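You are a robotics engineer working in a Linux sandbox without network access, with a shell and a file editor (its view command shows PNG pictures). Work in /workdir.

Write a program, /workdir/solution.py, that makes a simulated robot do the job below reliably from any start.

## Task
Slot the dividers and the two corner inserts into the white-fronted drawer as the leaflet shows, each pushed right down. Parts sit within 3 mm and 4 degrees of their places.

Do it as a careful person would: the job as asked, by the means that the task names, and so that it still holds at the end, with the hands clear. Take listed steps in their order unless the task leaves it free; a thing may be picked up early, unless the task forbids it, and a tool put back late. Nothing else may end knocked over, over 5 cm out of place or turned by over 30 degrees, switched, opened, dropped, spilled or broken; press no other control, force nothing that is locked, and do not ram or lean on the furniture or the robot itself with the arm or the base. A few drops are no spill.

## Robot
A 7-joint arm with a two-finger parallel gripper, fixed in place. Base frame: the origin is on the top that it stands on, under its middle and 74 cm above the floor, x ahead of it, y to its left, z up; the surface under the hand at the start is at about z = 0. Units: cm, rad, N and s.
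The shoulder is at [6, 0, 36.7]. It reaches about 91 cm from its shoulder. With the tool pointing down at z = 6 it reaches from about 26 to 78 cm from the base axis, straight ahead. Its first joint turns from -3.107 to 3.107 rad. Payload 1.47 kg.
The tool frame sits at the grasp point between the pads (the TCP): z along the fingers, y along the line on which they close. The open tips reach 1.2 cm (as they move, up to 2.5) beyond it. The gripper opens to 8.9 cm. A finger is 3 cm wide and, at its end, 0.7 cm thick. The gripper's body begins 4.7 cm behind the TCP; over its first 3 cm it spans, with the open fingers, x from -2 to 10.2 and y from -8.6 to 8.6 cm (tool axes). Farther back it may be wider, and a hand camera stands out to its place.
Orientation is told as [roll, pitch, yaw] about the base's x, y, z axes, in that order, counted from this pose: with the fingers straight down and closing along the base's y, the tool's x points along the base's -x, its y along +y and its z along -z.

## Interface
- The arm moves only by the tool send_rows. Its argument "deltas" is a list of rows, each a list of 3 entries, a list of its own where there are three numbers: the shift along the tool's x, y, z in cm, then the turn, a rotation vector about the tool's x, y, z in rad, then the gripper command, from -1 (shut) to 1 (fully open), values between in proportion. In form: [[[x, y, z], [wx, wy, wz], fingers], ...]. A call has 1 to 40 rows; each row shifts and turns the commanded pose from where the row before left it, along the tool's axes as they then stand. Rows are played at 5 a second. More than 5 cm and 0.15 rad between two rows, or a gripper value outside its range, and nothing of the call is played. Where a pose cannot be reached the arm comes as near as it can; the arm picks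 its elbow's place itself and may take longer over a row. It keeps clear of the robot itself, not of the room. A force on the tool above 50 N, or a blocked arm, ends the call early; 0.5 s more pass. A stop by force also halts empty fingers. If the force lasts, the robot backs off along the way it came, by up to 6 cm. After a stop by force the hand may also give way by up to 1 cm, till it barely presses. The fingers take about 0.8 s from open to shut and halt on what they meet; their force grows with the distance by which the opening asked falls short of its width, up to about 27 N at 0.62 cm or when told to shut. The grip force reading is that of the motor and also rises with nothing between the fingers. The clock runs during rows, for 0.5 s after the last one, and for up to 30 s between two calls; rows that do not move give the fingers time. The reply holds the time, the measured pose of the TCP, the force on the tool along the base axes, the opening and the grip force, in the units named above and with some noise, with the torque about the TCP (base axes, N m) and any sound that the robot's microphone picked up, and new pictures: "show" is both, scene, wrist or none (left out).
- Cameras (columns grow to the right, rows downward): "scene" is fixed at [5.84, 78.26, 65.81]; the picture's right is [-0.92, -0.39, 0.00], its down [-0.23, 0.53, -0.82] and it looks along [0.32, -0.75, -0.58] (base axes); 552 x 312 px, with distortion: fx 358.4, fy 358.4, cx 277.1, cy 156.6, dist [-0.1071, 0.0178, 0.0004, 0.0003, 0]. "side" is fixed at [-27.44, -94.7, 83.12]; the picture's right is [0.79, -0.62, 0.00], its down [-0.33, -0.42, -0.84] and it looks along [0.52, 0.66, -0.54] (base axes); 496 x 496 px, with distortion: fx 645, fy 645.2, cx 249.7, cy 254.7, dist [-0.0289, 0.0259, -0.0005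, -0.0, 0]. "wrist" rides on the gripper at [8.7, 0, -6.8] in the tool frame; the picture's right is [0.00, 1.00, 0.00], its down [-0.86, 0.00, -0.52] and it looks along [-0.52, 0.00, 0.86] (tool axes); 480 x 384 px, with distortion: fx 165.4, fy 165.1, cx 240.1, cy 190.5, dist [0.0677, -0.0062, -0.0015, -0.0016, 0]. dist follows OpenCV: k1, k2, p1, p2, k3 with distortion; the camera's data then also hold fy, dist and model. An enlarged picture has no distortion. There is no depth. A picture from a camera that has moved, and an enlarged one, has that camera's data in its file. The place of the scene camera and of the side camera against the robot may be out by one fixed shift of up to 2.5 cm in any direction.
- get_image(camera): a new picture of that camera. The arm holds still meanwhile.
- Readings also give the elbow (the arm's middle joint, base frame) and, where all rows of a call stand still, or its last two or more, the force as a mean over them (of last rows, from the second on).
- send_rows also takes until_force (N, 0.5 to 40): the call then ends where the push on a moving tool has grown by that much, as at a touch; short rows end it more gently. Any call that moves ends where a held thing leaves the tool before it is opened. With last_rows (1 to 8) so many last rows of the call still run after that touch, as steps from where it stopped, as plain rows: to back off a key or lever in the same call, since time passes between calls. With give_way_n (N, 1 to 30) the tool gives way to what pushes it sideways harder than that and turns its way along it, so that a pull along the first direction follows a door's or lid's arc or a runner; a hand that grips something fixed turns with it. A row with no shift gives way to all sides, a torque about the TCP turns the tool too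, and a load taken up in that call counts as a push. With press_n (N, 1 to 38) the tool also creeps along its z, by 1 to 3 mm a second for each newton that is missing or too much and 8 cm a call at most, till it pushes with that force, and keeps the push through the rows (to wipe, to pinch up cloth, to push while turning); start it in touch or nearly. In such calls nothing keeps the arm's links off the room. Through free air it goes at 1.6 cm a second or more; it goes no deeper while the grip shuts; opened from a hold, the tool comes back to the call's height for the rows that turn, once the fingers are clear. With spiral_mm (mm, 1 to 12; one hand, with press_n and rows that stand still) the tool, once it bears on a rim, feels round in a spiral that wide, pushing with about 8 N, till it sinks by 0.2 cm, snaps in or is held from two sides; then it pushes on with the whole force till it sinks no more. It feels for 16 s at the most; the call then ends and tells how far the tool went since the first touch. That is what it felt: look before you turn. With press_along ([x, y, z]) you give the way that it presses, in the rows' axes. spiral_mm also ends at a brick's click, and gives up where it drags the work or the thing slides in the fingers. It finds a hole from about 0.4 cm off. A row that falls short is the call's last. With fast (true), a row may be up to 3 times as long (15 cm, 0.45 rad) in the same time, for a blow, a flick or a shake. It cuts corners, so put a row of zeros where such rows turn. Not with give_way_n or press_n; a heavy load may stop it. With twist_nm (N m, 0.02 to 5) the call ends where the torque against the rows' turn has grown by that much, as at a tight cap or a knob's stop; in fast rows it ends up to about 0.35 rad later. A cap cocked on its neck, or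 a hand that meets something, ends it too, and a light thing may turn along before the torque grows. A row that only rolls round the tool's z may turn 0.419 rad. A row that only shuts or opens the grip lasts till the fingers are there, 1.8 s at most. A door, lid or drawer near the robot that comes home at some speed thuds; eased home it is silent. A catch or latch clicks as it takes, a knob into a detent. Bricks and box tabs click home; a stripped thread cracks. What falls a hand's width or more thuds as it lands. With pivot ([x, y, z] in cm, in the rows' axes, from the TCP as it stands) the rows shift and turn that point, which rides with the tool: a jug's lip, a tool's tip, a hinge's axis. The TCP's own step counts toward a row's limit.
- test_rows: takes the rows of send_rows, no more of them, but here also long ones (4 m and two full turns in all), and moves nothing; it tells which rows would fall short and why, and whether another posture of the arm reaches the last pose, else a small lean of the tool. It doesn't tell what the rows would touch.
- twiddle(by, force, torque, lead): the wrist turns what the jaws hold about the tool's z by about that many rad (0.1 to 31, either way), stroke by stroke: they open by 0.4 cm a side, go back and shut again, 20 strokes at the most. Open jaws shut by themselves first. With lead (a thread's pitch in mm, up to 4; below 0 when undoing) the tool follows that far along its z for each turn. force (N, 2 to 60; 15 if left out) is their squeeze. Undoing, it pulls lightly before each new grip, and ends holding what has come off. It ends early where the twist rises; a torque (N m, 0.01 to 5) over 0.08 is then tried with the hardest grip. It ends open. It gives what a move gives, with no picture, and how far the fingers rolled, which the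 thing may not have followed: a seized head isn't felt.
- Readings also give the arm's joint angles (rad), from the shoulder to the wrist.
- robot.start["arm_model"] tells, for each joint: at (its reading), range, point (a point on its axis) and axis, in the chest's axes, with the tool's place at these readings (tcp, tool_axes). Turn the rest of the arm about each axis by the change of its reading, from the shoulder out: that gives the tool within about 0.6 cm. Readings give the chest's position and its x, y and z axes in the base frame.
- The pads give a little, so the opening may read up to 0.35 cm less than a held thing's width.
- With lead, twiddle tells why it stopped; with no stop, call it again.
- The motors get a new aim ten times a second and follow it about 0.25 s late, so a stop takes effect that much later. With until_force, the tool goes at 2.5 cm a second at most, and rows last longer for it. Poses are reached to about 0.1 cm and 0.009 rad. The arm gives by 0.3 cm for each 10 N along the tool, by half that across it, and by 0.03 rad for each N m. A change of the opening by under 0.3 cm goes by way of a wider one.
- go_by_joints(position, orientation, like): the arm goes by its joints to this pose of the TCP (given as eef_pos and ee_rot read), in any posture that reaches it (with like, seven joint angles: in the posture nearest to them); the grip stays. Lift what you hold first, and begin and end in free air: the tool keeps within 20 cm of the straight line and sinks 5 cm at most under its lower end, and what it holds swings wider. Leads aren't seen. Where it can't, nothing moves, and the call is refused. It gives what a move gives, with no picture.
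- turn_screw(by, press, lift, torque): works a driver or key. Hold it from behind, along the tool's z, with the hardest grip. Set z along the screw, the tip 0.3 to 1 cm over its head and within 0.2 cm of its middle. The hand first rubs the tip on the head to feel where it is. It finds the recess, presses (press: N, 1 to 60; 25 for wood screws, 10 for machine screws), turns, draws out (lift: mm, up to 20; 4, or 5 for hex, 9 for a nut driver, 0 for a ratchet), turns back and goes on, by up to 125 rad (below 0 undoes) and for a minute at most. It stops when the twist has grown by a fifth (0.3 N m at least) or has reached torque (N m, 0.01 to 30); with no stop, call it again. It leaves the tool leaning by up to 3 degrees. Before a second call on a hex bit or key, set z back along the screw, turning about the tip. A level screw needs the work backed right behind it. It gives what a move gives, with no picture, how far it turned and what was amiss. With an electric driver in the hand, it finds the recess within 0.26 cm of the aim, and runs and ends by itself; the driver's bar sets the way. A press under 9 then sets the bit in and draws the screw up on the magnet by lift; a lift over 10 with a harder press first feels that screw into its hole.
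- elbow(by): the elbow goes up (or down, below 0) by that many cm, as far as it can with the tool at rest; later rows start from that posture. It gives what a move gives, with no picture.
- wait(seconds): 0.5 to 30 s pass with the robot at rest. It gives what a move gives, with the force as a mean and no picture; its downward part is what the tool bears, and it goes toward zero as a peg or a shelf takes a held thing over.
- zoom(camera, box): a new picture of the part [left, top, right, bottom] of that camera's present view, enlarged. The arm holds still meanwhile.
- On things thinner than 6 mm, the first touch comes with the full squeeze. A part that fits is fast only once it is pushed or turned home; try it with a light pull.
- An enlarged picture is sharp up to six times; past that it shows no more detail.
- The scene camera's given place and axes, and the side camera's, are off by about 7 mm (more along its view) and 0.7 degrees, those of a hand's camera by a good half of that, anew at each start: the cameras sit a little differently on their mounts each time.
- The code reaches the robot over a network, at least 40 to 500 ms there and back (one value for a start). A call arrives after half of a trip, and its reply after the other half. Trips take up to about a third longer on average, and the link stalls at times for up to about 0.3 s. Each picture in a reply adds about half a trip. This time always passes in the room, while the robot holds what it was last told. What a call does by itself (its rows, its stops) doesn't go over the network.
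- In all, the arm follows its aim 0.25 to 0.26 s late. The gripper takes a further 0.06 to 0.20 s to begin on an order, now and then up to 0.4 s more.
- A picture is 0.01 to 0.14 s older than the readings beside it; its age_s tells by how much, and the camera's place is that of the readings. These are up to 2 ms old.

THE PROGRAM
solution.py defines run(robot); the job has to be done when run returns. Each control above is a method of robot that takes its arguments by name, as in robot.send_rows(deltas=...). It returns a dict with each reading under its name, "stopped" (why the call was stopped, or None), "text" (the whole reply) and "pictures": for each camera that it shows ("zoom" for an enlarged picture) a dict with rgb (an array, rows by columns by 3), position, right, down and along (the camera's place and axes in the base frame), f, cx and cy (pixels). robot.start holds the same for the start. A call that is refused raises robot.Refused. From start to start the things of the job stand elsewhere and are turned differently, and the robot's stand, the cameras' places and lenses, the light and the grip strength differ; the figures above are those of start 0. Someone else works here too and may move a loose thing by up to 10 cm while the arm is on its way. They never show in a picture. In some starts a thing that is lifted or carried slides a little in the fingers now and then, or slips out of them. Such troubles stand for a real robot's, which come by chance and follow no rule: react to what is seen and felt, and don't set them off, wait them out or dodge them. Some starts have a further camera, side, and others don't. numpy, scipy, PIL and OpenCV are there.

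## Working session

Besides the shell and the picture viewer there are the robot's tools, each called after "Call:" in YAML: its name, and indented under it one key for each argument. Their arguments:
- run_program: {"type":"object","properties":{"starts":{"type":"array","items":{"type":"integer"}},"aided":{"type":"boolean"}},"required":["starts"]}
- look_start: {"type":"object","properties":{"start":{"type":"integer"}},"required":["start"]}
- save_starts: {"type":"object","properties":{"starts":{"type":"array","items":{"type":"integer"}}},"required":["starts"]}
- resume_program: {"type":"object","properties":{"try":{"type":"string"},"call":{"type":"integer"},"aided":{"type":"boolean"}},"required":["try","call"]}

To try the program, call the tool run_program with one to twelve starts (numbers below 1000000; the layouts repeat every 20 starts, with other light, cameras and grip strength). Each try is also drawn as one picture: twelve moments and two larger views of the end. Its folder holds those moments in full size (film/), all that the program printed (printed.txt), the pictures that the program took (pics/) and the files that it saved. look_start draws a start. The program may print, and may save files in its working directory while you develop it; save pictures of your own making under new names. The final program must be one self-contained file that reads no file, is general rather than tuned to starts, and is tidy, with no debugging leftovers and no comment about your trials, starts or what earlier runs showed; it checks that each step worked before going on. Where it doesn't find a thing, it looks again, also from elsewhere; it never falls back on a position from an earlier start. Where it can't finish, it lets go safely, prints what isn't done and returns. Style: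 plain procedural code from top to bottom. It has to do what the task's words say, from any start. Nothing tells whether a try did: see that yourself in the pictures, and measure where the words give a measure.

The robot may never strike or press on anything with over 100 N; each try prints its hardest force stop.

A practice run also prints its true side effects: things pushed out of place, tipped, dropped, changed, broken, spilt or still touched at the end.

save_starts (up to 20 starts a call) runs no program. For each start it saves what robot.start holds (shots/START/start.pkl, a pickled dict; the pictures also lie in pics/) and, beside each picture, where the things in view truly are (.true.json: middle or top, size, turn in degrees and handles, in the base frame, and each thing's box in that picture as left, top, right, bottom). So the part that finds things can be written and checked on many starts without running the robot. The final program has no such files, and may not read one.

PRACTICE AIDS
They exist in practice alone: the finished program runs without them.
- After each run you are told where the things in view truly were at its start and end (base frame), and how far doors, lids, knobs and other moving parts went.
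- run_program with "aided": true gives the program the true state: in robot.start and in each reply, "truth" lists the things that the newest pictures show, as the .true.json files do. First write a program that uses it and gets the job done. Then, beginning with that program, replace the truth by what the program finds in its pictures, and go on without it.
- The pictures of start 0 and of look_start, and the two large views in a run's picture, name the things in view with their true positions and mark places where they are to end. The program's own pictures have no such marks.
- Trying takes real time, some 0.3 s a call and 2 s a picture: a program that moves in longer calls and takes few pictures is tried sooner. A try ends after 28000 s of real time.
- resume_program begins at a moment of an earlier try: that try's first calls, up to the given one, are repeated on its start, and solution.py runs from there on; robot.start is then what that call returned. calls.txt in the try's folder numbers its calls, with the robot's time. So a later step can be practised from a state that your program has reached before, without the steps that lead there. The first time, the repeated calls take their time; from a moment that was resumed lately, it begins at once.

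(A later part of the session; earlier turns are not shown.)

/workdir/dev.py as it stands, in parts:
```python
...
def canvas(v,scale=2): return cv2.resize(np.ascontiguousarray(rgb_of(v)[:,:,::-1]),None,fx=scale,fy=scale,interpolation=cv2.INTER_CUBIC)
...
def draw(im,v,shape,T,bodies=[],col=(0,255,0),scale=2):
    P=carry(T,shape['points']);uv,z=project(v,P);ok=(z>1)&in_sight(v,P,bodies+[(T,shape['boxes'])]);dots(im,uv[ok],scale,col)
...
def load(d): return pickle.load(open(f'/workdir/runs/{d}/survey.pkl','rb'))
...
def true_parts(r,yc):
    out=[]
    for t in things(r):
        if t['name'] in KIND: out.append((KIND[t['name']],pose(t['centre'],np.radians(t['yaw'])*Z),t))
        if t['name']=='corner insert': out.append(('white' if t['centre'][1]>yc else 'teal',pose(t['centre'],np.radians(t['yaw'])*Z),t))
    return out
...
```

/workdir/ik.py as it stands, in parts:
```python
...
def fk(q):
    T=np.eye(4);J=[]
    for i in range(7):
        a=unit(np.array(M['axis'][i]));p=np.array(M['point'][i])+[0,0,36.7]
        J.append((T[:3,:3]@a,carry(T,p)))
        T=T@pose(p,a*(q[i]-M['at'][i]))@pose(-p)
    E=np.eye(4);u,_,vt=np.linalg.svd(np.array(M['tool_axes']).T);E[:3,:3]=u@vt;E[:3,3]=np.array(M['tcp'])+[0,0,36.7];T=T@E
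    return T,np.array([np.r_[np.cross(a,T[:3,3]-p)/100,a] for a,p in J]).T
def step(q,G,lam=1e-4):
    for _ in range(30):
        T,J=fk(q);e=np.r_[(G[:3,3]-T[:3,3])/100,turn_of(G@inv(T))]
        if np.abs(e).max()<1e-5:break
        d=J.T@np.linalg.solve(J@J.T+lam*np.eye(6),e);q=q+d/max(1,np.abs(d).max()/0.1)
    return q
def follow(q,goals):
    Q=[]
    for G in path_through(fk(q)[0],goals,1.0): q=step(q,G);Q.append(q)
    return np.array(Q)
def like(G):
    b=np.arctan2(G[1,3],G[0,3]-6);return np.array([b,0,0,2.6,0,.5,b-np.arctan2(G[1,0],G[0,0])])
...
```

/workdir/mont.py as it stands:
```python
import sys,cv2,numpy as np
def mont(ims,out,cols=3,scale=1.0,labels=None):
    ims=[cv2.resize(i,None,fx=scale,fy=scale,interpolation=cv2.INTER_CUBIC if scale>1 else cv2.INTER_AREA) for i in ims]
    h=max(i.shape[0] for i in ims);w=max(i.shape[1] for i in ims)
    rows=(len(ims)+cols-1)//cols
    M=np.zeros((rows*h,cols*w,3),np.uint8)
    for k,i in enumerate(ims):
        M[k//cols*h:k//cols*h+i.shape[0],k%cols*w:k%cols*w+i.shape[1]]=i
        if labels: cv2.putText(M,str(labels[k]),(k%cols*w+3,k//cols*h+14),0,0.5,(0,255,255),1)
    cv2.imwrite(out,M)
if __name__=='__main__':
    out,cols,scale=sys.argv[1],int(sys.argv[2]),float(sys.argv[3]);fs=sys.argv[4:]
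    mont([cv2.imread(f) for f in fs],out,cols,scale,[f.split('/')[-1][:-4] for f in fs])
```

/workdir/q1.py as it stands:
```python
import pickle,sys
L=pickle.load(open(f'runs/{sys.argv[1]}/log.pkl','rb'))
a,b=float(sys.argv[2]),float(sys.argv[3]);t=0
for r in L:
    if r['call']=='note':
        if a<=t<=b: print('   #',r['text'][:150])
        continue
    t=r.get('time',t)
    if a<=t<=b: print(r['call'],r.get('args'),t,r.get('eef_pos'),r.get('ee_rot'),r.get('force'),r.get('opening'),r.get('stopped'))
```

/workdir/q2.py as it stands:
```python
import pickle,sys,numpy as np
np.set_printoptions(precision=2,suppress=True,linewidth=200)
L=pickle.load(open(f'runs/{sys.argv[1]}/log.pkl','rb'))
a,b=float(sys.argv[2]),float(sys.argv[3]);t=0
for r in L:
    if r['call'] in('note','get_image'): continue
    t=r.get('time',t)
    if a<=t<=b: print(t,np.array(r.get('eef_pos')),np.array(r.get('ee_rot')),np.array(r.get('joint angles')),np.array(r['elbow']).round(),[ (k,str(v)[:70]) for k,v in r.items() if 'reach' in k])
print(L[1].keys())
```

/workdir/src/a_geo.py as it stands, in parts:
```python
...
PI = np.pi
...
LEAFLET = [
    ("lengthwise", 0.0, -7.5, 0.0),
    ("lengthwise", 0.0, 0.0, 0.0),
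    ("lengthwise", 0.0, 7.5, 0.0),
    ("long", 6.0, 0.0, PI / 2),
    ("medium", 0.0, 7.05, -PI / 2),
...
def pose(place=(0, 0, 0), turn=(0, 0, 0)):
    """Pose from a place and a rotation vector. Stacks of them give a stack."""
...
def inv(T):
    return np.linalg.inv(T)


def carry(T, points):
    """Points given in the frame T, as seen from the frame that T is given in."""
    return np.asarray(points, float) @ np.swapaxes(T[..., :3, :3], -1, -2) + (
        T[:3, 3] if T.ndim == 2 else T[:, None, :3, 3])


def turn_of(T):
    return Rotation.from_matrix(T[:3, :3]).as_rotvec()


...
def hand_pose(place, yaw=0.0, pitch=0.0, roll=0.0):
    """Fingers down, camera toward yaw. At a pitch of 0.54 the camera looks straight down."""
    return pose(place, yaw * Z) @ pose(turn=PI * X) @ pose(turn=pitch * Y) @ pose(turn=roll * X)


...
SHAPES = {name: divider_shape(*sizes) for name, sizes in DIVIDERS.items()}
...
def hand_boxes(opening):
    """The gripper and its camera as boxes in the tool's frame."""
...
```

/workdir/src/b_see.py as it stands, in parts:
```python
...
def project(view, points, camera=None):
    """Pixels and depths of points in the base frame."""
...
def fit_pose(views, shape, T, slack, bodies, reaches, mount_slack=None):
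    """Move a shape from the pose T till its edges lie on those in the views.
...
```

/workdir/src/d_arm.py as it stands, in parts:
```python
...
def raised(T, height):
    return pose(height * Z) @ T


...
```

View /workdir/v/a.png

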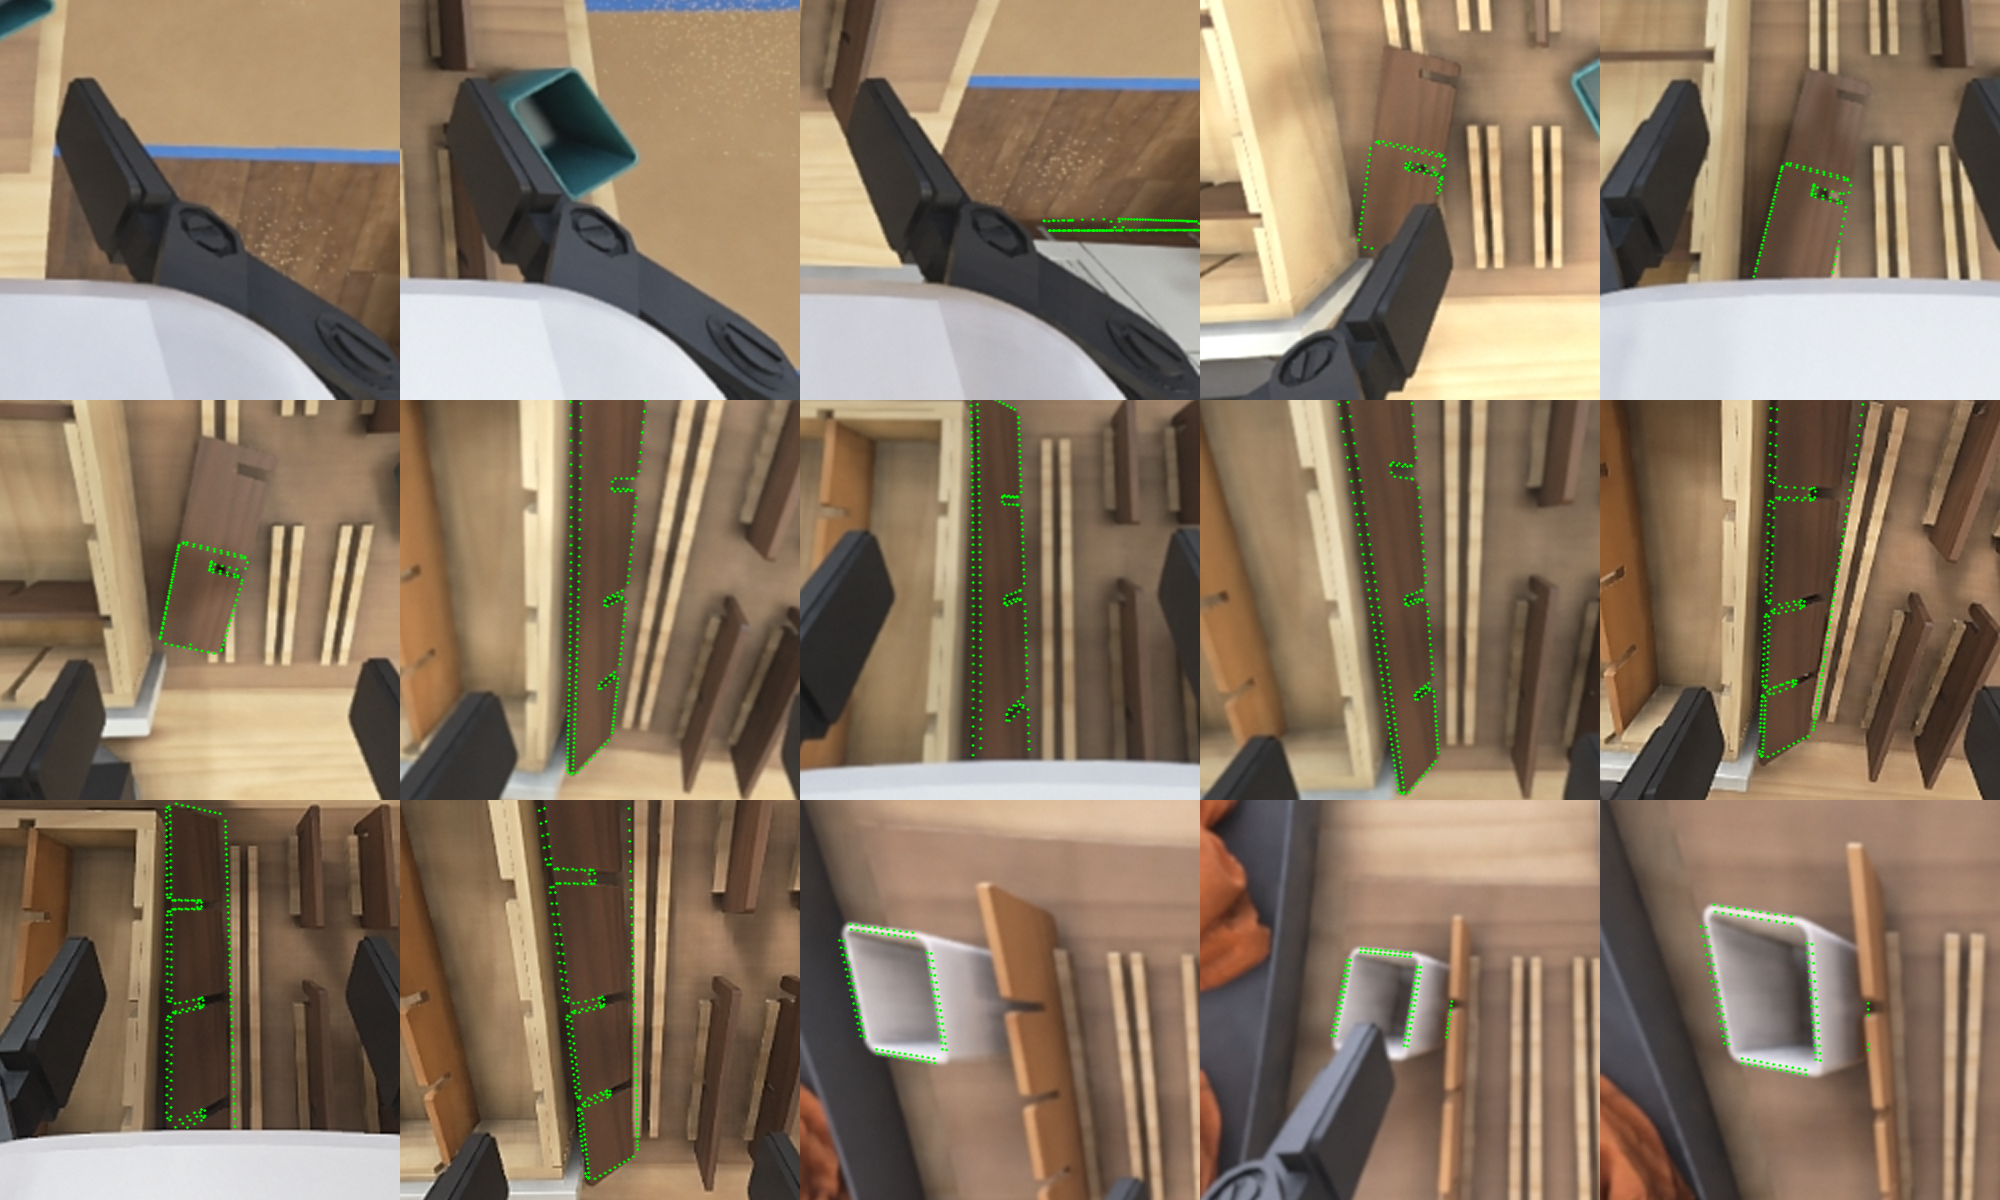

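```bash
cd /workdir && python3 q1.py 011_start15 128 153 | cut -c1-220; python3 q2.py 011_start15 128 153 | cut -c1-200; grep -h "in hand" runs/011_start*/log.txt | sed 's/.*in hand err//' | tr -d '\n' | sed 's/array//g; s/  */ /g' | cut -c1-3000
```

```text
send_rows {} 129.3 [34.49, -0.65, 14.78] [0.0, 0.001, -3.142] [-0.3, 0.4, -1.2] 0.6 None
get_image {'camera': 'wrist'} 129.3 [34.49, -0.65, 14.78] [0.0, 0.001, -3.142] [-0.3, 0.4, -1.2] 0.6 None
   #   above: drawer moved [-0.01  0.  ] -0.03 0.94 in hand err (array([-0.06,  0.05,  0.05]), 0)
send_rows {'until_force': 2} 132.3 [34.5, -0.53, 13.05] [0.0, 0.001, -3.142] [-0.5, 0.2, -0.2] 0.6 None
send_rows {'until_force': 2} 133.5 [34.51, -0.53, 13.06] [0.0, 0.001, -3.142] [0.5, -0.3, 0.0] 0.6 None
send_rows {'until_force': 2} 134.7 [34.4, -0.48, 13.13] [0.0, 0.001, -3.142] [-0.2, 0.8, 0.0] 0.6 None
send_rows {'until_force': 2} 137.3 [34.34, -0.49, 11.52] [0.0, 0.001, -3.142] [0.4, -0.3, -0.4] 0.6 None
   #   entry True [ 0.06 -0.09 -6.59] [ 0.  0. -1.] [-0.   -0.08  1.22]
send_rows {'until_force': 4} 141.0 [34.33, -0.53, 6.54] [0.0, 0.001, -3.142] [0.8, 0.4, -0.4] 0.6 stopped in row 14: the force on the tool changed by as much as was asked; the commanded pose now lies on the row's line, a
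   #     141.0 stop [34.33, -0.53, 6.54] F [0.8, 0.4, -0.4] T [0.02, 0.01, 0.0] op 0.6 uf 4 stopped in row 14: the force on the tool changed b []
   #   down 4 False -0.0
send_rows {} 142.9 [34.34, -0.53, 6.56] [0.0, 0.001, -3.142] [0.8, -0.5, 0.3] 1.81 None
send_rows {} 144.2 [34.35, -0.51, 11.1] [0.0, 0.001, -3.142] [1.1, 0.0, -0.2] 1.81 None
send_rows {} 146.0 [34.36, -0.52, 11.1] [0.0, 0.001, -3.142] [0.8, -0.2, -0.5] 0.0 None
send_rows {'until_force': 8} 148.1 [34.56, -0.55, 9.64] [0.0, -0.002, 3.142] [0.4, -0.1, 2.1] 0.0 stopped in row 6: the force on the tool passed its limit at 65 N (the readings are from after the stop); the commanded pos
   #     148.1 stop [34.56, -0.55, 9.64] F [0.4, -0.1, 2.1] T [0.01, -0.02, -0.01] op 0.0 uf 8 stopped in row 6: the force on the tool passed its []
send_rows {} 149.6 [34.36, -0.56, 15.53] [0.0, -0.002, -3.142] [-0.1, 0.6, 0.0] 0.0 None
send_rows {} 151.8 [34.38, -8.08, 18.72] [0.002, 0.394, -3.14] [0.1, -0.5, 0.4] 8.85 None
get_image {'camera': 'wrist'} 151.8 [34.38, -8.08, 18.72] [0.002, 0.394, -3.14] [0.1, -0.5, 0.4] 8.85 None
   #   pushed 0.05 ([34.3, -0.5, 4.5], 0.0, 0) [34.31 -0.57  4.41]
129.3 [34.49 -0.65 14.78] [ 0.    0.   -3.14] [ 0.98 -0.46 -1.17  2.85 -0.77  0.63  0.52] [  4. -12.  64.] []
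132.3 [34.5  -0.53 13.05] [ 0.    0.   -3.14] [ 1.08 -0.37 -1.28  2.86 -0.77  0.53  0.52] [  6. -11.  65.] []
133.5 [34.51 -0.53 13.06] [ 0.    0.   -3.14] [ 1.08 -0.37 -1.28  2.86 -0.77  0.53  0.52] [  6. -11.  65.] []
134.7 [34.4  -0.48 13.13] [ 0.    0.   -3.14] [ 1.07 -0.38 -1.27  2.86 -0.78  0.53  0.53] [  6. -11.  64.] []
137.3 [34.34 -0.49 11.52] [ 0.    0.   -3.14] [ 1.2  -0.28 -1.4   2.87 -0.73  0.42  0.49] [ 8. -9. 65.] []
141.0 [34.33 -0.53  6.54] [ 0.    0.   -3.14] [ 2.12 -0.3  -2.39  2.8  -1.04  0.23  0.73] [16. -9. 64.] []
142.9 [34.34 -0.53  6.56] [ 0.    0.   -3.14] [ 2.12 -0.29 -2.39  2.8  -1.04  0.23  0.73] [15. -8. 63.] []
144.2 [34.35 -0.51 11.1 ] [ 0.    0.   -3.14] [ 1.18 -0.19 -1.34  2.89 -0.56  0.35  0.37] [10. -6. 66.] []
146.0 [34.36 -0.52 11.1 ] [ 0.    0.   -3.14] [ 1.18 -0.19 -1.34  2.88 -0.56  0.35  0.37] [10. -6. 66.] []
148.1 [34.56 -0.55  9.64] [ 0.   -0.    3.14] [ 1.72 -0.09 -1.84  2.89 -0.35  0.25  0.23] [12. -3. 66.] []
149.6 [34.36 -0.56 15.53] [ 0.   -0.   -3.14] [ 0.92 -0.47 -1.08  2.86 -0.72  0.65  0.49] [  3. -12.  64.] []
151.8 [34.38 -8.08 18.72] [ 0.    0.39 -3.14] [ 0.34 -0.76 -1.1   3.05 -1.22  0.43  0.39] [-10. -11.  59.] []
dict_keys(['stopped', 'time', 'eef_pos', 'ee_rot', 'force', 'mean force', 'wrist_torque', 'opening', 'finger_force', 'joint angles', 'elbow', "joints allow a turn about the tool's z of", 'chest positi
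 (([0. , 0.03, 0.07]), 0) (([-0.02, 0.01, 0.1 ]), 0) (([ 0.04, -0.04, 0.09]), 0) (([ 0.04, -0. , 0.01]), 0) (([-0.06, 0.05, -0. ]), 0) (([-0.06, 0.04, 0.09]), 0) (([0.02, 0.02, 0.02]), 0) (([-0.05, 0.01, 0.05]), 0) (([ 0.26, 0.04, -0.16]), 0) (([0.25, 0.03, 0.05]), 0) (([-0.13, -0.04, 0.04]), 0) (([-0.03, 0.03, 0.32]), 0) (([0.03, 0.02, 0.07]), 0) (([ 0. , -0.03, 0. ]), 0) (([-0.04, 0.04, 0.06]), 0) (([-0.06, 0.05, 0.05]), 0) (([-0.06, -0.01, 0.1 ]), 0) (([-0.1 , 0.05, 0.19]), 5) (([-0.04, 0.02, 0.01]), 0) (([-0.03, -0. , -0. ]), 1) (([-0.05, 0.06, 0.15]), 0) (([-0.01, 0.06, -0.1 ]), 0) (([ 0.35, 0.03, -0.03]), 1) (([-0.06, -0.02, 0.15]), 0) (([-0.06, 0.01, 0.15]), 0) (([-4.07, -0.06, 2.44]), 1) (([-0.06, -0.03, 0.24]), 0) (([ 0. , -0. , 0.05]), 1) (([-0.1 , -0.02, 0.07]), 1) (([-0.25, -0.02, 0.08]), 0) (([-0.21, 0.02, 0.02]), 0) (([ 0.43, -0.04, -0.63]), 0) (([ 0. , -0.02, 0.03]), 0) (([-0.09, -0.04, 0.12]), 0) (([-0.05, 0.03, 0.05]), 0) (([0. , 0.02, 0.12]), 0) (([-0. , -0.04, 0.18]), 0) (([-0.08, 0.04, 0.07]), 0) (([-0.06, 0.04, 0.09]), 0) (([-0. , -0.03, -0.01]), 0) (([-0.02, -0.03, 0.01]), 0) (([-0. , -0.04, 0.12]), 0) (([-0.02, 0.03, 0.02]), 0) (([ 0.23, -0. , -0.06]), 1) (([0.24, 0.01, 0.03]), 1) (([-0.08, 0.05, 0.04]), 0) (([-0.05, -0.05, 0.08]), 0) (([-0.08, -0. , -0.01]), 1) (([ 0.41, -0.02, -0.48]), 0)
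```

```bash
cd /workdir && cat > ik3.py <<'E'
from ik import *
def solve(G,l):
    q=step(l,G)
    for _ in range(20):
        T,J=fk(q);N=np.eye(7)-np.linalg.pinv(J)@J;q=step(q+0.5*N@(l-q),G)
    return q
def lk(G,s): return like(G)+np.array([1.1*s,.6*abs(s),-1.2*s,0,1.4*s,.4*abs(s),-1.0*s])
HB=hand_boxes(8.9);HP=np.array([[a,b,c] for lo,hi in HB for a in(lo[0],hi[0]) for b in(lo[1],hi[1]) for c in(lo[2],hi[2])])
def exc(q0,q1):
    Ts=[fk(q0+(q1-q0)*s)[0] for s in np.linspace(0,1,15)];P=np.array([carry(T,HP) for T in Ts]).reshape(-1,3)
    return np.array([P[:,2].min(),(52.2+P[:,2]*12.8/26.5-P[:,0]).min(),max(np.linalg.norm(T[:3,3]-Ts[0][:3,3]) for T in Ts)]).round(1)
OFF=dict(lengthwise=0,long=2.3,medium=1.9,short=-.5,teal=0,white=0)
if __name__=='__main__':
  for yc in(2,-18):
    src=[(33.5,22.8,0),(33.5,28,0),(33.5,33.2,0),(33.5,-22.8,0),(26.7,-28,0),(26.7,-33.2,0),(44,-28,0),(44,-33.2,0),(42,-41,0),(42,40,0)]
    for (kind,x,y,yaw),(sx,sy,syaw) in zip(LEAFLET,src):
      out=[]
      for s in(-1,0,1):
        G=hand_pose([OFF[kind],0,2.05]);S=pose([sx,sy+yc,3.65],syaw*Z)@G;E=pose([34.3+x,y+yc,4.45],yaw*Z)@G
        q0=solve(raised(S,10),lk(S,s))
        goals=[raised(S,9.2)]
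        if yaw and kind not in('teal','white'): goals.append(pose([max(E[0,3],33),(E[1,3]+S[1,3])/2,15])@pose(turn=turn_of(E)))
        Q0=follow(q0,[S]);Q1=follow(Q0[-1],goals+[raised(E,8.4)]);Q2=follow(Q1[-1],[E]);Q=np.concatenate([Q0,Q1,Q2])
        m=np.minimum(Q-RG[:,0],RG[:,1]-Q).min(0);sp=lambda Q:np.abs(np.diff(Q,axis=0)).max()
        out.append(f'{s:2d} j{m.argmin()+1} {m.min():5.2f} v {sp(Q0):.2f} {sp(Q1):.2f} {sp(Q2):.2f}')
      print(yc,kind[:6].ljust(6),' | '.join(out))
  G=hand_pose([34,-5,22]);print(solve(G,lk(G,1)),exc(solve(G,lk(G,1)),solve(G,lk(G,-1))),exc(solve(G,lk(G,1)),solve(G,lk(G,0))))
  G=hand_pose([34,-30,18]);print(solve(G,lk(G,1)),exc(solve(G,lk(G,1)),solve(G,lk(G,-1))),exc(solve(G,lk(G,1)),solve(G,lk(G,0))))
E
python3 ik3.py
```

```text
2 length -1 j4  0.36 v 0.04 0.05 0.05 |  0 j4  0.25 v 0.03 0.03 0.15 |  1 j4  0.32 v 0.04 0.04 0.13
2 length -1 j4  0.36 v 0.03 0.05 0.05 |  0 j4  0.25 v 0.03 0.03 0.13 |  1 j4  0.33 v 0.03 0.03 0.11
2 length -1 j4  0.41 v 0.03 0.05 0.05 |  0 j4  0.30 v 0.03 0.03 0.07 |  1 j4  0.38 v 0.03 0.03 0.08
2 long   -1 j4  0.56 v 0.04 0.08 0.04 |  0 j4  0.46 v 0.03 0.09 0.05 |  1 j4  0.53 v 0.04 0.08 0.06
2 medium -1 j4  0.28 v 0.05 0.11 0.36 |  0 j4  0.26 v 0.04 0.11 0.24 |  1 j4  0.38 v 0.05 0.12 0.04
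2 medium -1 j4  0.16 v 0.04 0.07 0.07 |  0 j4  0.06 v 0.04 0.08 0.46 |  1 j4  0.15 v 0.04 0.08 0.09
2 short  -1 j4  0.17 v 0.03 0.09 0.40 |  0 j4  0.14 v 0.03 0.08 0.32 |  1 j4  0.26 v 0.03 0.09 0.04
2 short  -1 j4  0.41 v 0.02 0.09 0.05 |  0 j4  0.30 v 0.03 0.11 0.09 |  1 j7  0.27 v 0.02 0.10 0.11
2 teal   -1 j4  0.71 v 0.02 0.03 0.03 |  0 j4  0.60 v 0.02 0.03 0.03 |  1 j7  0.45 v 0.02 0.04 0.06
2 white  -1 j7  0.36 v 0.02 0.05 0.05 |  0 j4  0.65 v 0.02 0.04 0.03 |  1 j4  0.75 v 0.02 0.03 0.03
-18 length -1 j4  0.34 v 0.06 0.05 0.03 |  0 j4  0.23 v 0.05 0.05 0.04 |  1 j4  0.33 v 0.06 0.05 0.05
-18 length -1 j4  0.35 v 0.05 0.05 0.04 |  0 j4  0.24 v 0.05 0.05 0.08 |  1 j4  0.33 v 0.05 0.05 0.07
-18 length -1 j4  0.35 v 0.05 0.05 0.04 |  0 j4  0.24 v 0.05 0.04 0.12 |  1 j4  0.33 v 0.05 0.05 0.09
-18 long   -1 j4  0.68 v 0.02 0.09 0.03 |  0 j4  0.57 v 0.03 0.09 0.04 |  1 j7  0.24 v 0.02 0.09 0.07
-18 medium -1 j4  0.37 v 0.02 0.10 0.20 |  0 j4  0.34 v 0.03 0.11 0.04 |  1 j4  0.46 v 0.02 0.10 0.04
-18 medium -1 j4  0.49 v 0.02 0.08 0.04 |  0 j4  0.38 v 0.02 0.08 0.08 |  1 j7 -0.15 v 0.02 0.10 0.11
-18 short  -1 j4  0.12 v 0.01 0.08 0.94 |  0 j4  0.08 v 0.02 0.08 0.06 |  1 j4  0.20 v 0.01 0.07 0.05
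-18 short  -1 j2  0.77 v 0.01 0.09 0.03 |  0 j7  0.66 v 0.02 0.10 0.03 |  1 j7 -0.10 v 0.01 0.12 0.05
-18 teal   -1 j2  0.63 v 0.02 0.07 0.02 |  0 j2  0.90 v 0.02 0.08 0.03 |  1 j7  0.08 v 0.02 0.07 0.03
-18 white  -1 j4  0.62 v 0.03 0.04 0.06 |  0 j4  0.55 v 0.03 0.03 0.03 |  1 j4  0.65 v 0.03 0.03 0.04
[ 1.773  1.155 -1.99   2.737  1.03   1.344 -0.991] [ 3.1 20.  42.5] [ 5.7 19.1 20.8]
[ 0.655  0.814 -1.531  2.369  1.008  1.033 -1.539] [-5.2 13.2 33.2] [ 5.9 16.8 12.1]
```

```bash
cd /workdir && cat > t16.py <<'E'
from dev import *
data=pickle.load(open('d011.pkl','rb'));ims=[]
for s,d in data.items():
    for i,v in enumerate(d['V']):
        if 5<v['opening']<5.6 or (0.4<v['opening']<0.8):
            v['image']=v['image'].astype(np.float32)
            k,T,t=min(true_parts(dict(truth=v['truth']),d['D'][1,3]),key=lambda a:np.linalg.norm(a[1][:3,3]-v['tool'][:3,3]))
            if v['opening']>1: k=k if k in('teal','white') else 'teal'
            H=inv(v['tool'])@T
            if H[0,0]<0:H=H@pose(turn=PI*Z)
            H0=pose(H[:3,3]*[1,0,1])@pose(turn=PI*X);out=[]
            for dx in(-.3,.3):
                F,sh=fit_pose([v],SHAPES[k],v['tool']@H0@pose([dx,0,0]),[1,.1,.03,0,0,.01],[],[10,6,3,2])
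                out.append(((inv(v['tool']@H0)@F)[:3,3].round(2),round(float(sh),2)))
            print(s,k,t['tilt'],out)
            if v['opening']>1 and len(ims)<6:
                im=canvas(v,2);draw(im,v,SHAPES[k],F);ims.append(im[150:650,230:730])
mont(ims,'v/a.png',3,1)
E
python3 t16.py
```

```text
5 lengthwise 0 [(array([-0.  , -0.04,  0.06]), 0.64), (array([-0.  , -0.04,  0.06]), 0.64)]
5 lengthwise 0 [(array([-0.02, -0.01,  0.03]), 0.68), (array([-0.02, -0.01,  0.03]), 0.68)]
5 lengthwise 0 [(array([ 0.02, -0.02,  0.01]), 0.7), (array([ 0.11, -0.02,  0.04]), 0.7)]
5 long 0 [(array([ 2.16, -0.04,  0.01]), 0.73), (array([ 2.23, -0.04,  0.02]), 0.75)]
5 medium 0 [(array([ 0.08, -0.03,  0.34]), 0.69), (array([ 0.08, -0.04,  0.34]), 0.68)]
5 medium 0 [(array([-0.06, -0.07,  0.01]), 0.59), (array([-0.06, -0.07,  0.01]), 0.6)]
5 short 0 [(array([-0.08,  0.01,  0.17]), 0.76), (array([-0.08,  0.01,  0.17]), 0.76)]
5 short 0 [(array([ 0.03, -0.04,  0.1 ]), 0.75), (array([ 0.03, -0.04,  0.1 ]), 0.75)]
5 teal 1 [(array([-0.28, -0.07, -0.08]), 0.57), (array([0.18, 0.04, 0.15]), 0.5)]
5 white 1 [(array([-0.34, -0.03,  0.04]), 0.46), (array([ 0.15, -0.11,  0.28]), 0.53)]
9 long 0 [(array([ 0.11, -0.04, -0.01]), 0.88), (array([ 0.5 , -0.04, -0.01]), 0.87)]
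9 medium 0 [(array([-0.03, -0.02, -0.11]), 0.82), (array([-0.03, -0.02, -0.11]), 0.82)]
9 short 1 [(array([-0.01, -0.05,  0.01]), 0.7), (array([-0.01, -0.05,  0.01]), 0.7)]
9 teal 0 [(array([-0.3 , -0.01, -0.02]), 0.58), (array([-0.3 , -0.01, -0.02]), 0.58)]
10 lengthwise 0 [(array([ 0.07, -0.02,  0.03]), 0.71), (array([ 0.06, -0.02,  0.03]), 0.72)]
10 lengthwise 0 [(array([-0.02, -0.04,  0.05]), 0.8), (array([ 0.08, -0.04,  0.09]), 0.76)]
10 lengthwise 0 [(array([-0.03, -0.03,  0.06]), 0.76), (array([ 0.08, -0.03,  0.11]), 0.68)]
10 long 0 [(array([-1.62, -0.08,  0.03]), 0.63), (array([ 0.24, -0.08,  0.19]), 0.67)]
10 medium 0 [(array([ 0.05, -0.09,  0.25]), 0.68), (array([ 0.32, -0.08,  0.06]), 0.66)]
10 medium 0 [(array([ 0.02, -0.07,  0.13]), 0.68), (array([ 0.4 , -0.06,  0.01]), 0.67)]
10 short 0 [(array([-0.06, -0.03,  0.06]), 0.6), (array([ 0.57, -0.04,  0.33]), 0.52)]
10 short 0 [(array([ 0.03, -0.05,  0.17]), 0.69), (array([ 0.03, -0.05,  0.17]), 0.69)]
10 teal 0 [(array([-0.25,  0.  , -0.03]), 0.37), (array([-0.25,  0.  , -0.03]), 0.36)]
10 white 0 [(array([-0.29, -0.08,  0.04]), 0.44), (array([ 0.12, -0.1 ,  0.24]), 0.5)]
14 lengthwise 0 [(array([0.01, 0.04, 0.01]), 0.71), (array([0.01, 0.04, 0.01]), 0.71)]
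14 lengthwise 0 [(array([-0.1 ,  0.04,  0.02]), 0.66), (array([-0.1 ,  0.04,  0.02]), 0.66)]
14 lengthwise 0 [(array([-0.1 ,  0.07, -0.04]), 0.69), (array([-0.1 ,  0.07, -0.04]), 0.69)]
15 lengthwise 0 [(array([ 0.07, -0.09,  0.02]), 0.66), (array([ 0.06, -0.09,  0.01]), 0.78)]
15 lengthwise 0 [(array([ 0.1 , -0.09,  0.07]), 0.79), (array([ 0.1 , -0.09,  0.07]), 0.79)]
15 lengthwise 0 [(array([-0.02, -0.09,  0.01]), 0.67), (array([-0.02, -0.09,  0.01]), 0.67)]
15 long 0 [(array([ 1.54, -0.07,  0.01]), 0.84), (array([ 2.11, -0.07,  0.02]), 0.81)]
15 medium 5 [(array([ 0.16, -0.12,  0.72]), 0.77), (array([ 0.58, -0.11,  0.67]), 0.75)]
15 medium 0 [(array([ 0.17, -0.08,  0.  ]), 0.7), (array([ 0.17, -0.08,  0.  ]), 0.7)]
15 short 1 [(array([ 0.08, -0.08, -0.01]), 0.82), (array([ 0.08, -0.08, -0.01]), 0.82)]
15 short 0 [(array([-0.03, -0.1 ,  0.09]), 0.81), (array([-0.03, -0.1 ,  0.09]), 0.77)]
15 teal 0 [(array([-0.36, -0.11, -0.14]), 0.5), (array([-0.36, -0.11, -0.13]), 0.51)]
15 white 1 [(array([-0.33, -0.03, -0.13]), 0.47), (array([-0.33, -0.02, -0.13]), 0.48)]
17 lengthwise 0 [(array([ 0.08, -0.05,  0.13]), 0.72), (array([ 0.08, -0.05,  0.13]), 0.72)]
17 lengthwise 0 [(array([-0.  , -0.05,  0.1 ]), 0.7), (array([-0.  , -0.05,  0.1 ]), 0.7)]
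17 long 1 [(array([ 0.03, -0.04, -0.  ]), 0.72), (array([ 0.32, -0.04, -0.01]), 0.68)]
17 medium 0 [(array([-0.31, -0.03,  0.01]), 0.5), (array([ 0.1 , -0.03, -0.04]), 0.56)]
17 medium 1 [(array([-0.05, -0.03, -0.  ]), 0.7), (array([ 0.13, -0.03, -0.01]), 0.67)]
17 short 1 [(array([-0.02,  0.02,  0.09]), 0.72), (array([-0.02,  0.02,  0.09]), 0.72)]
17 short 0 [(array([ 0.14, -0.03, -0.29]), 0.62), (array([ 0.14, -0.03, -0.29]), 0.62)]
17 short 0 [(array([-0.09, -0.01,  0.09]), 0.75), (array([-0.27,  0.03, -0.55]), 0.64)]
17 teal 0 [(array([-0.41, -0.12,  0.01]), 0.45), (array([-0.4 ,  0.09,  0.01]), 0.4)]
18 lengthwise 0 [(array([ 0.05, -0.01,  0.06]), 0.72), (array([ 0.05, -0.01,  0.06]), 0.72)]
18 lengthwise 0 [(array([ 0.11, -0.  ,  0.06]), 0.69), (array([ 0.12, -0.  ,  0.09]), 0.65)]
18 lengthwise 0 [(array([-0.  , -0.01,  0.01]), 0.69), (array([-0.  , -0.01,  0.01]), 0.69)]
```

View /workdir/v/a.png

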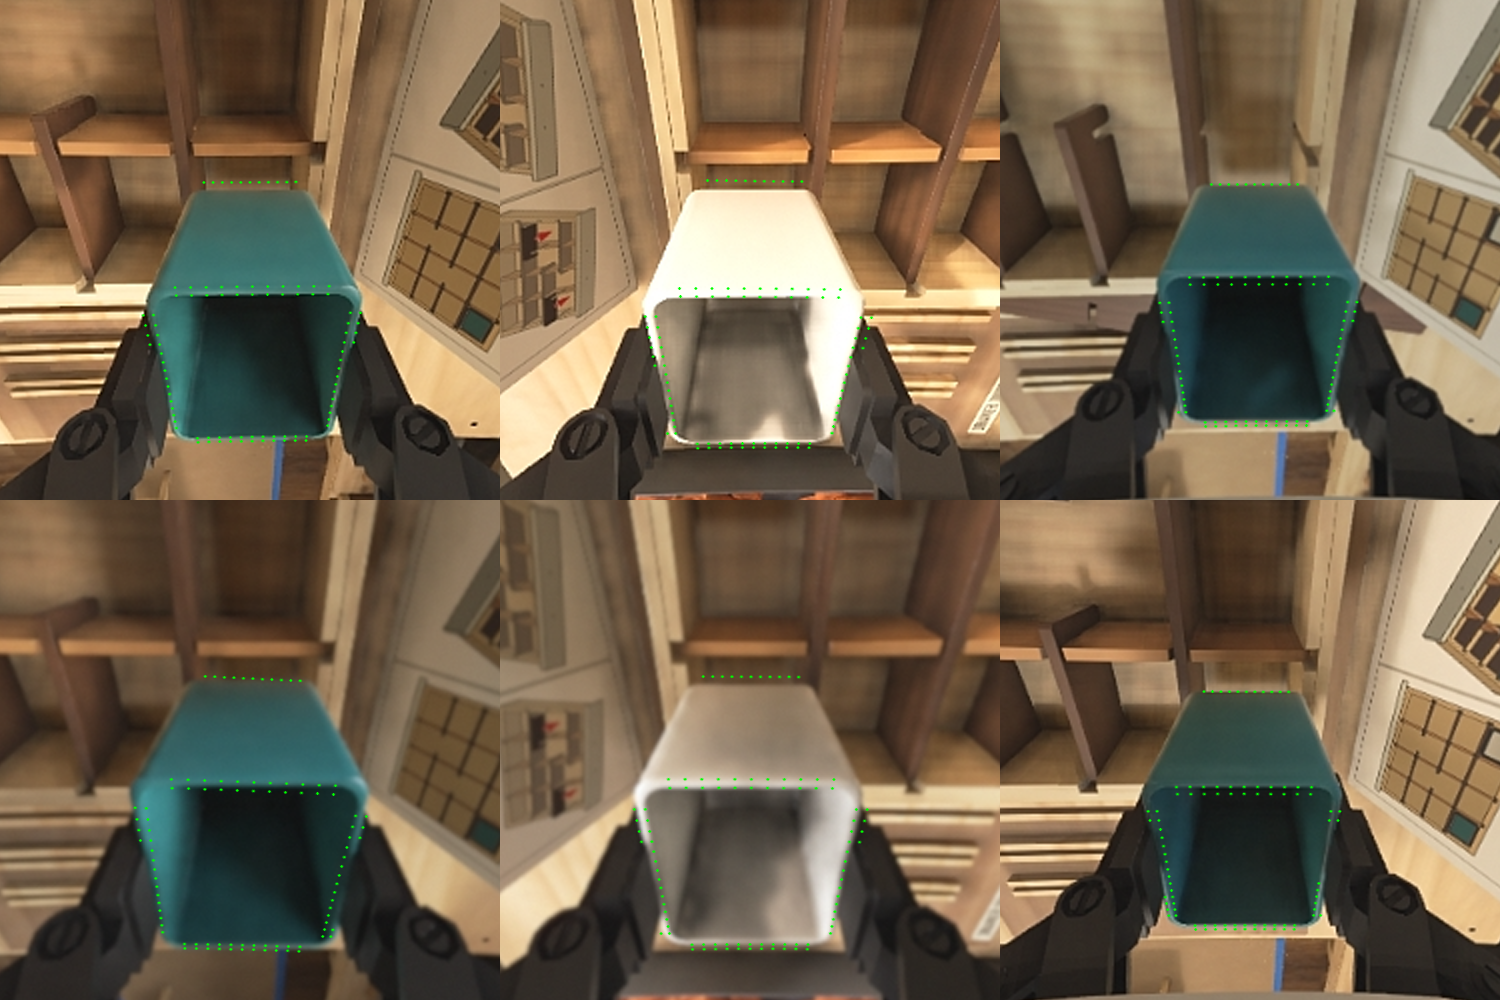

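```bash
cd /workdir && cat > t17.py <<'E'
from dev import *
data=pickle.load(open('d011.pkl','rb'));ims=[]
for s,d in data.items():
    for i,v in enumerate(d['V']):
        if 5<v['opening']<5.6 and len(ims)<4:
            v['image']=v['image'].astype(np.float32)
            k,T,t=min(true_parts(dict(truth=v['truth']),d['D'][1,3]),key=lambda a:np.linalg.norm(a[1][:3,3]-v['tool'][:3,3]))
            im=canvas(v,4);draw(im,v,SHAPES['teal'],T,scale=4);ims.append(im[600:1250,640:1280])
for s in (15,0):
    d=data[s]
    for i in (1,8):
        v=d['V'][i];v['image']=v['image'].astype(np.float32);k='teal' if i<5 else 'white';T=[p for kk,p in d['P'] if kk==k][0]
        im=canvas(v,6);draw(im,v,SHAPES['teal'],T,scale=6);u=(project(v,T[:3,3])[0]*6).astype(int);ims.append(im[max(0,u[1]-320):u[1]+330,max(0,u[0]-320):u[0]+320])
mont(ims,'v/a.png',4,0.78)
E
python3 t17.py
```

```text
(no output)
```

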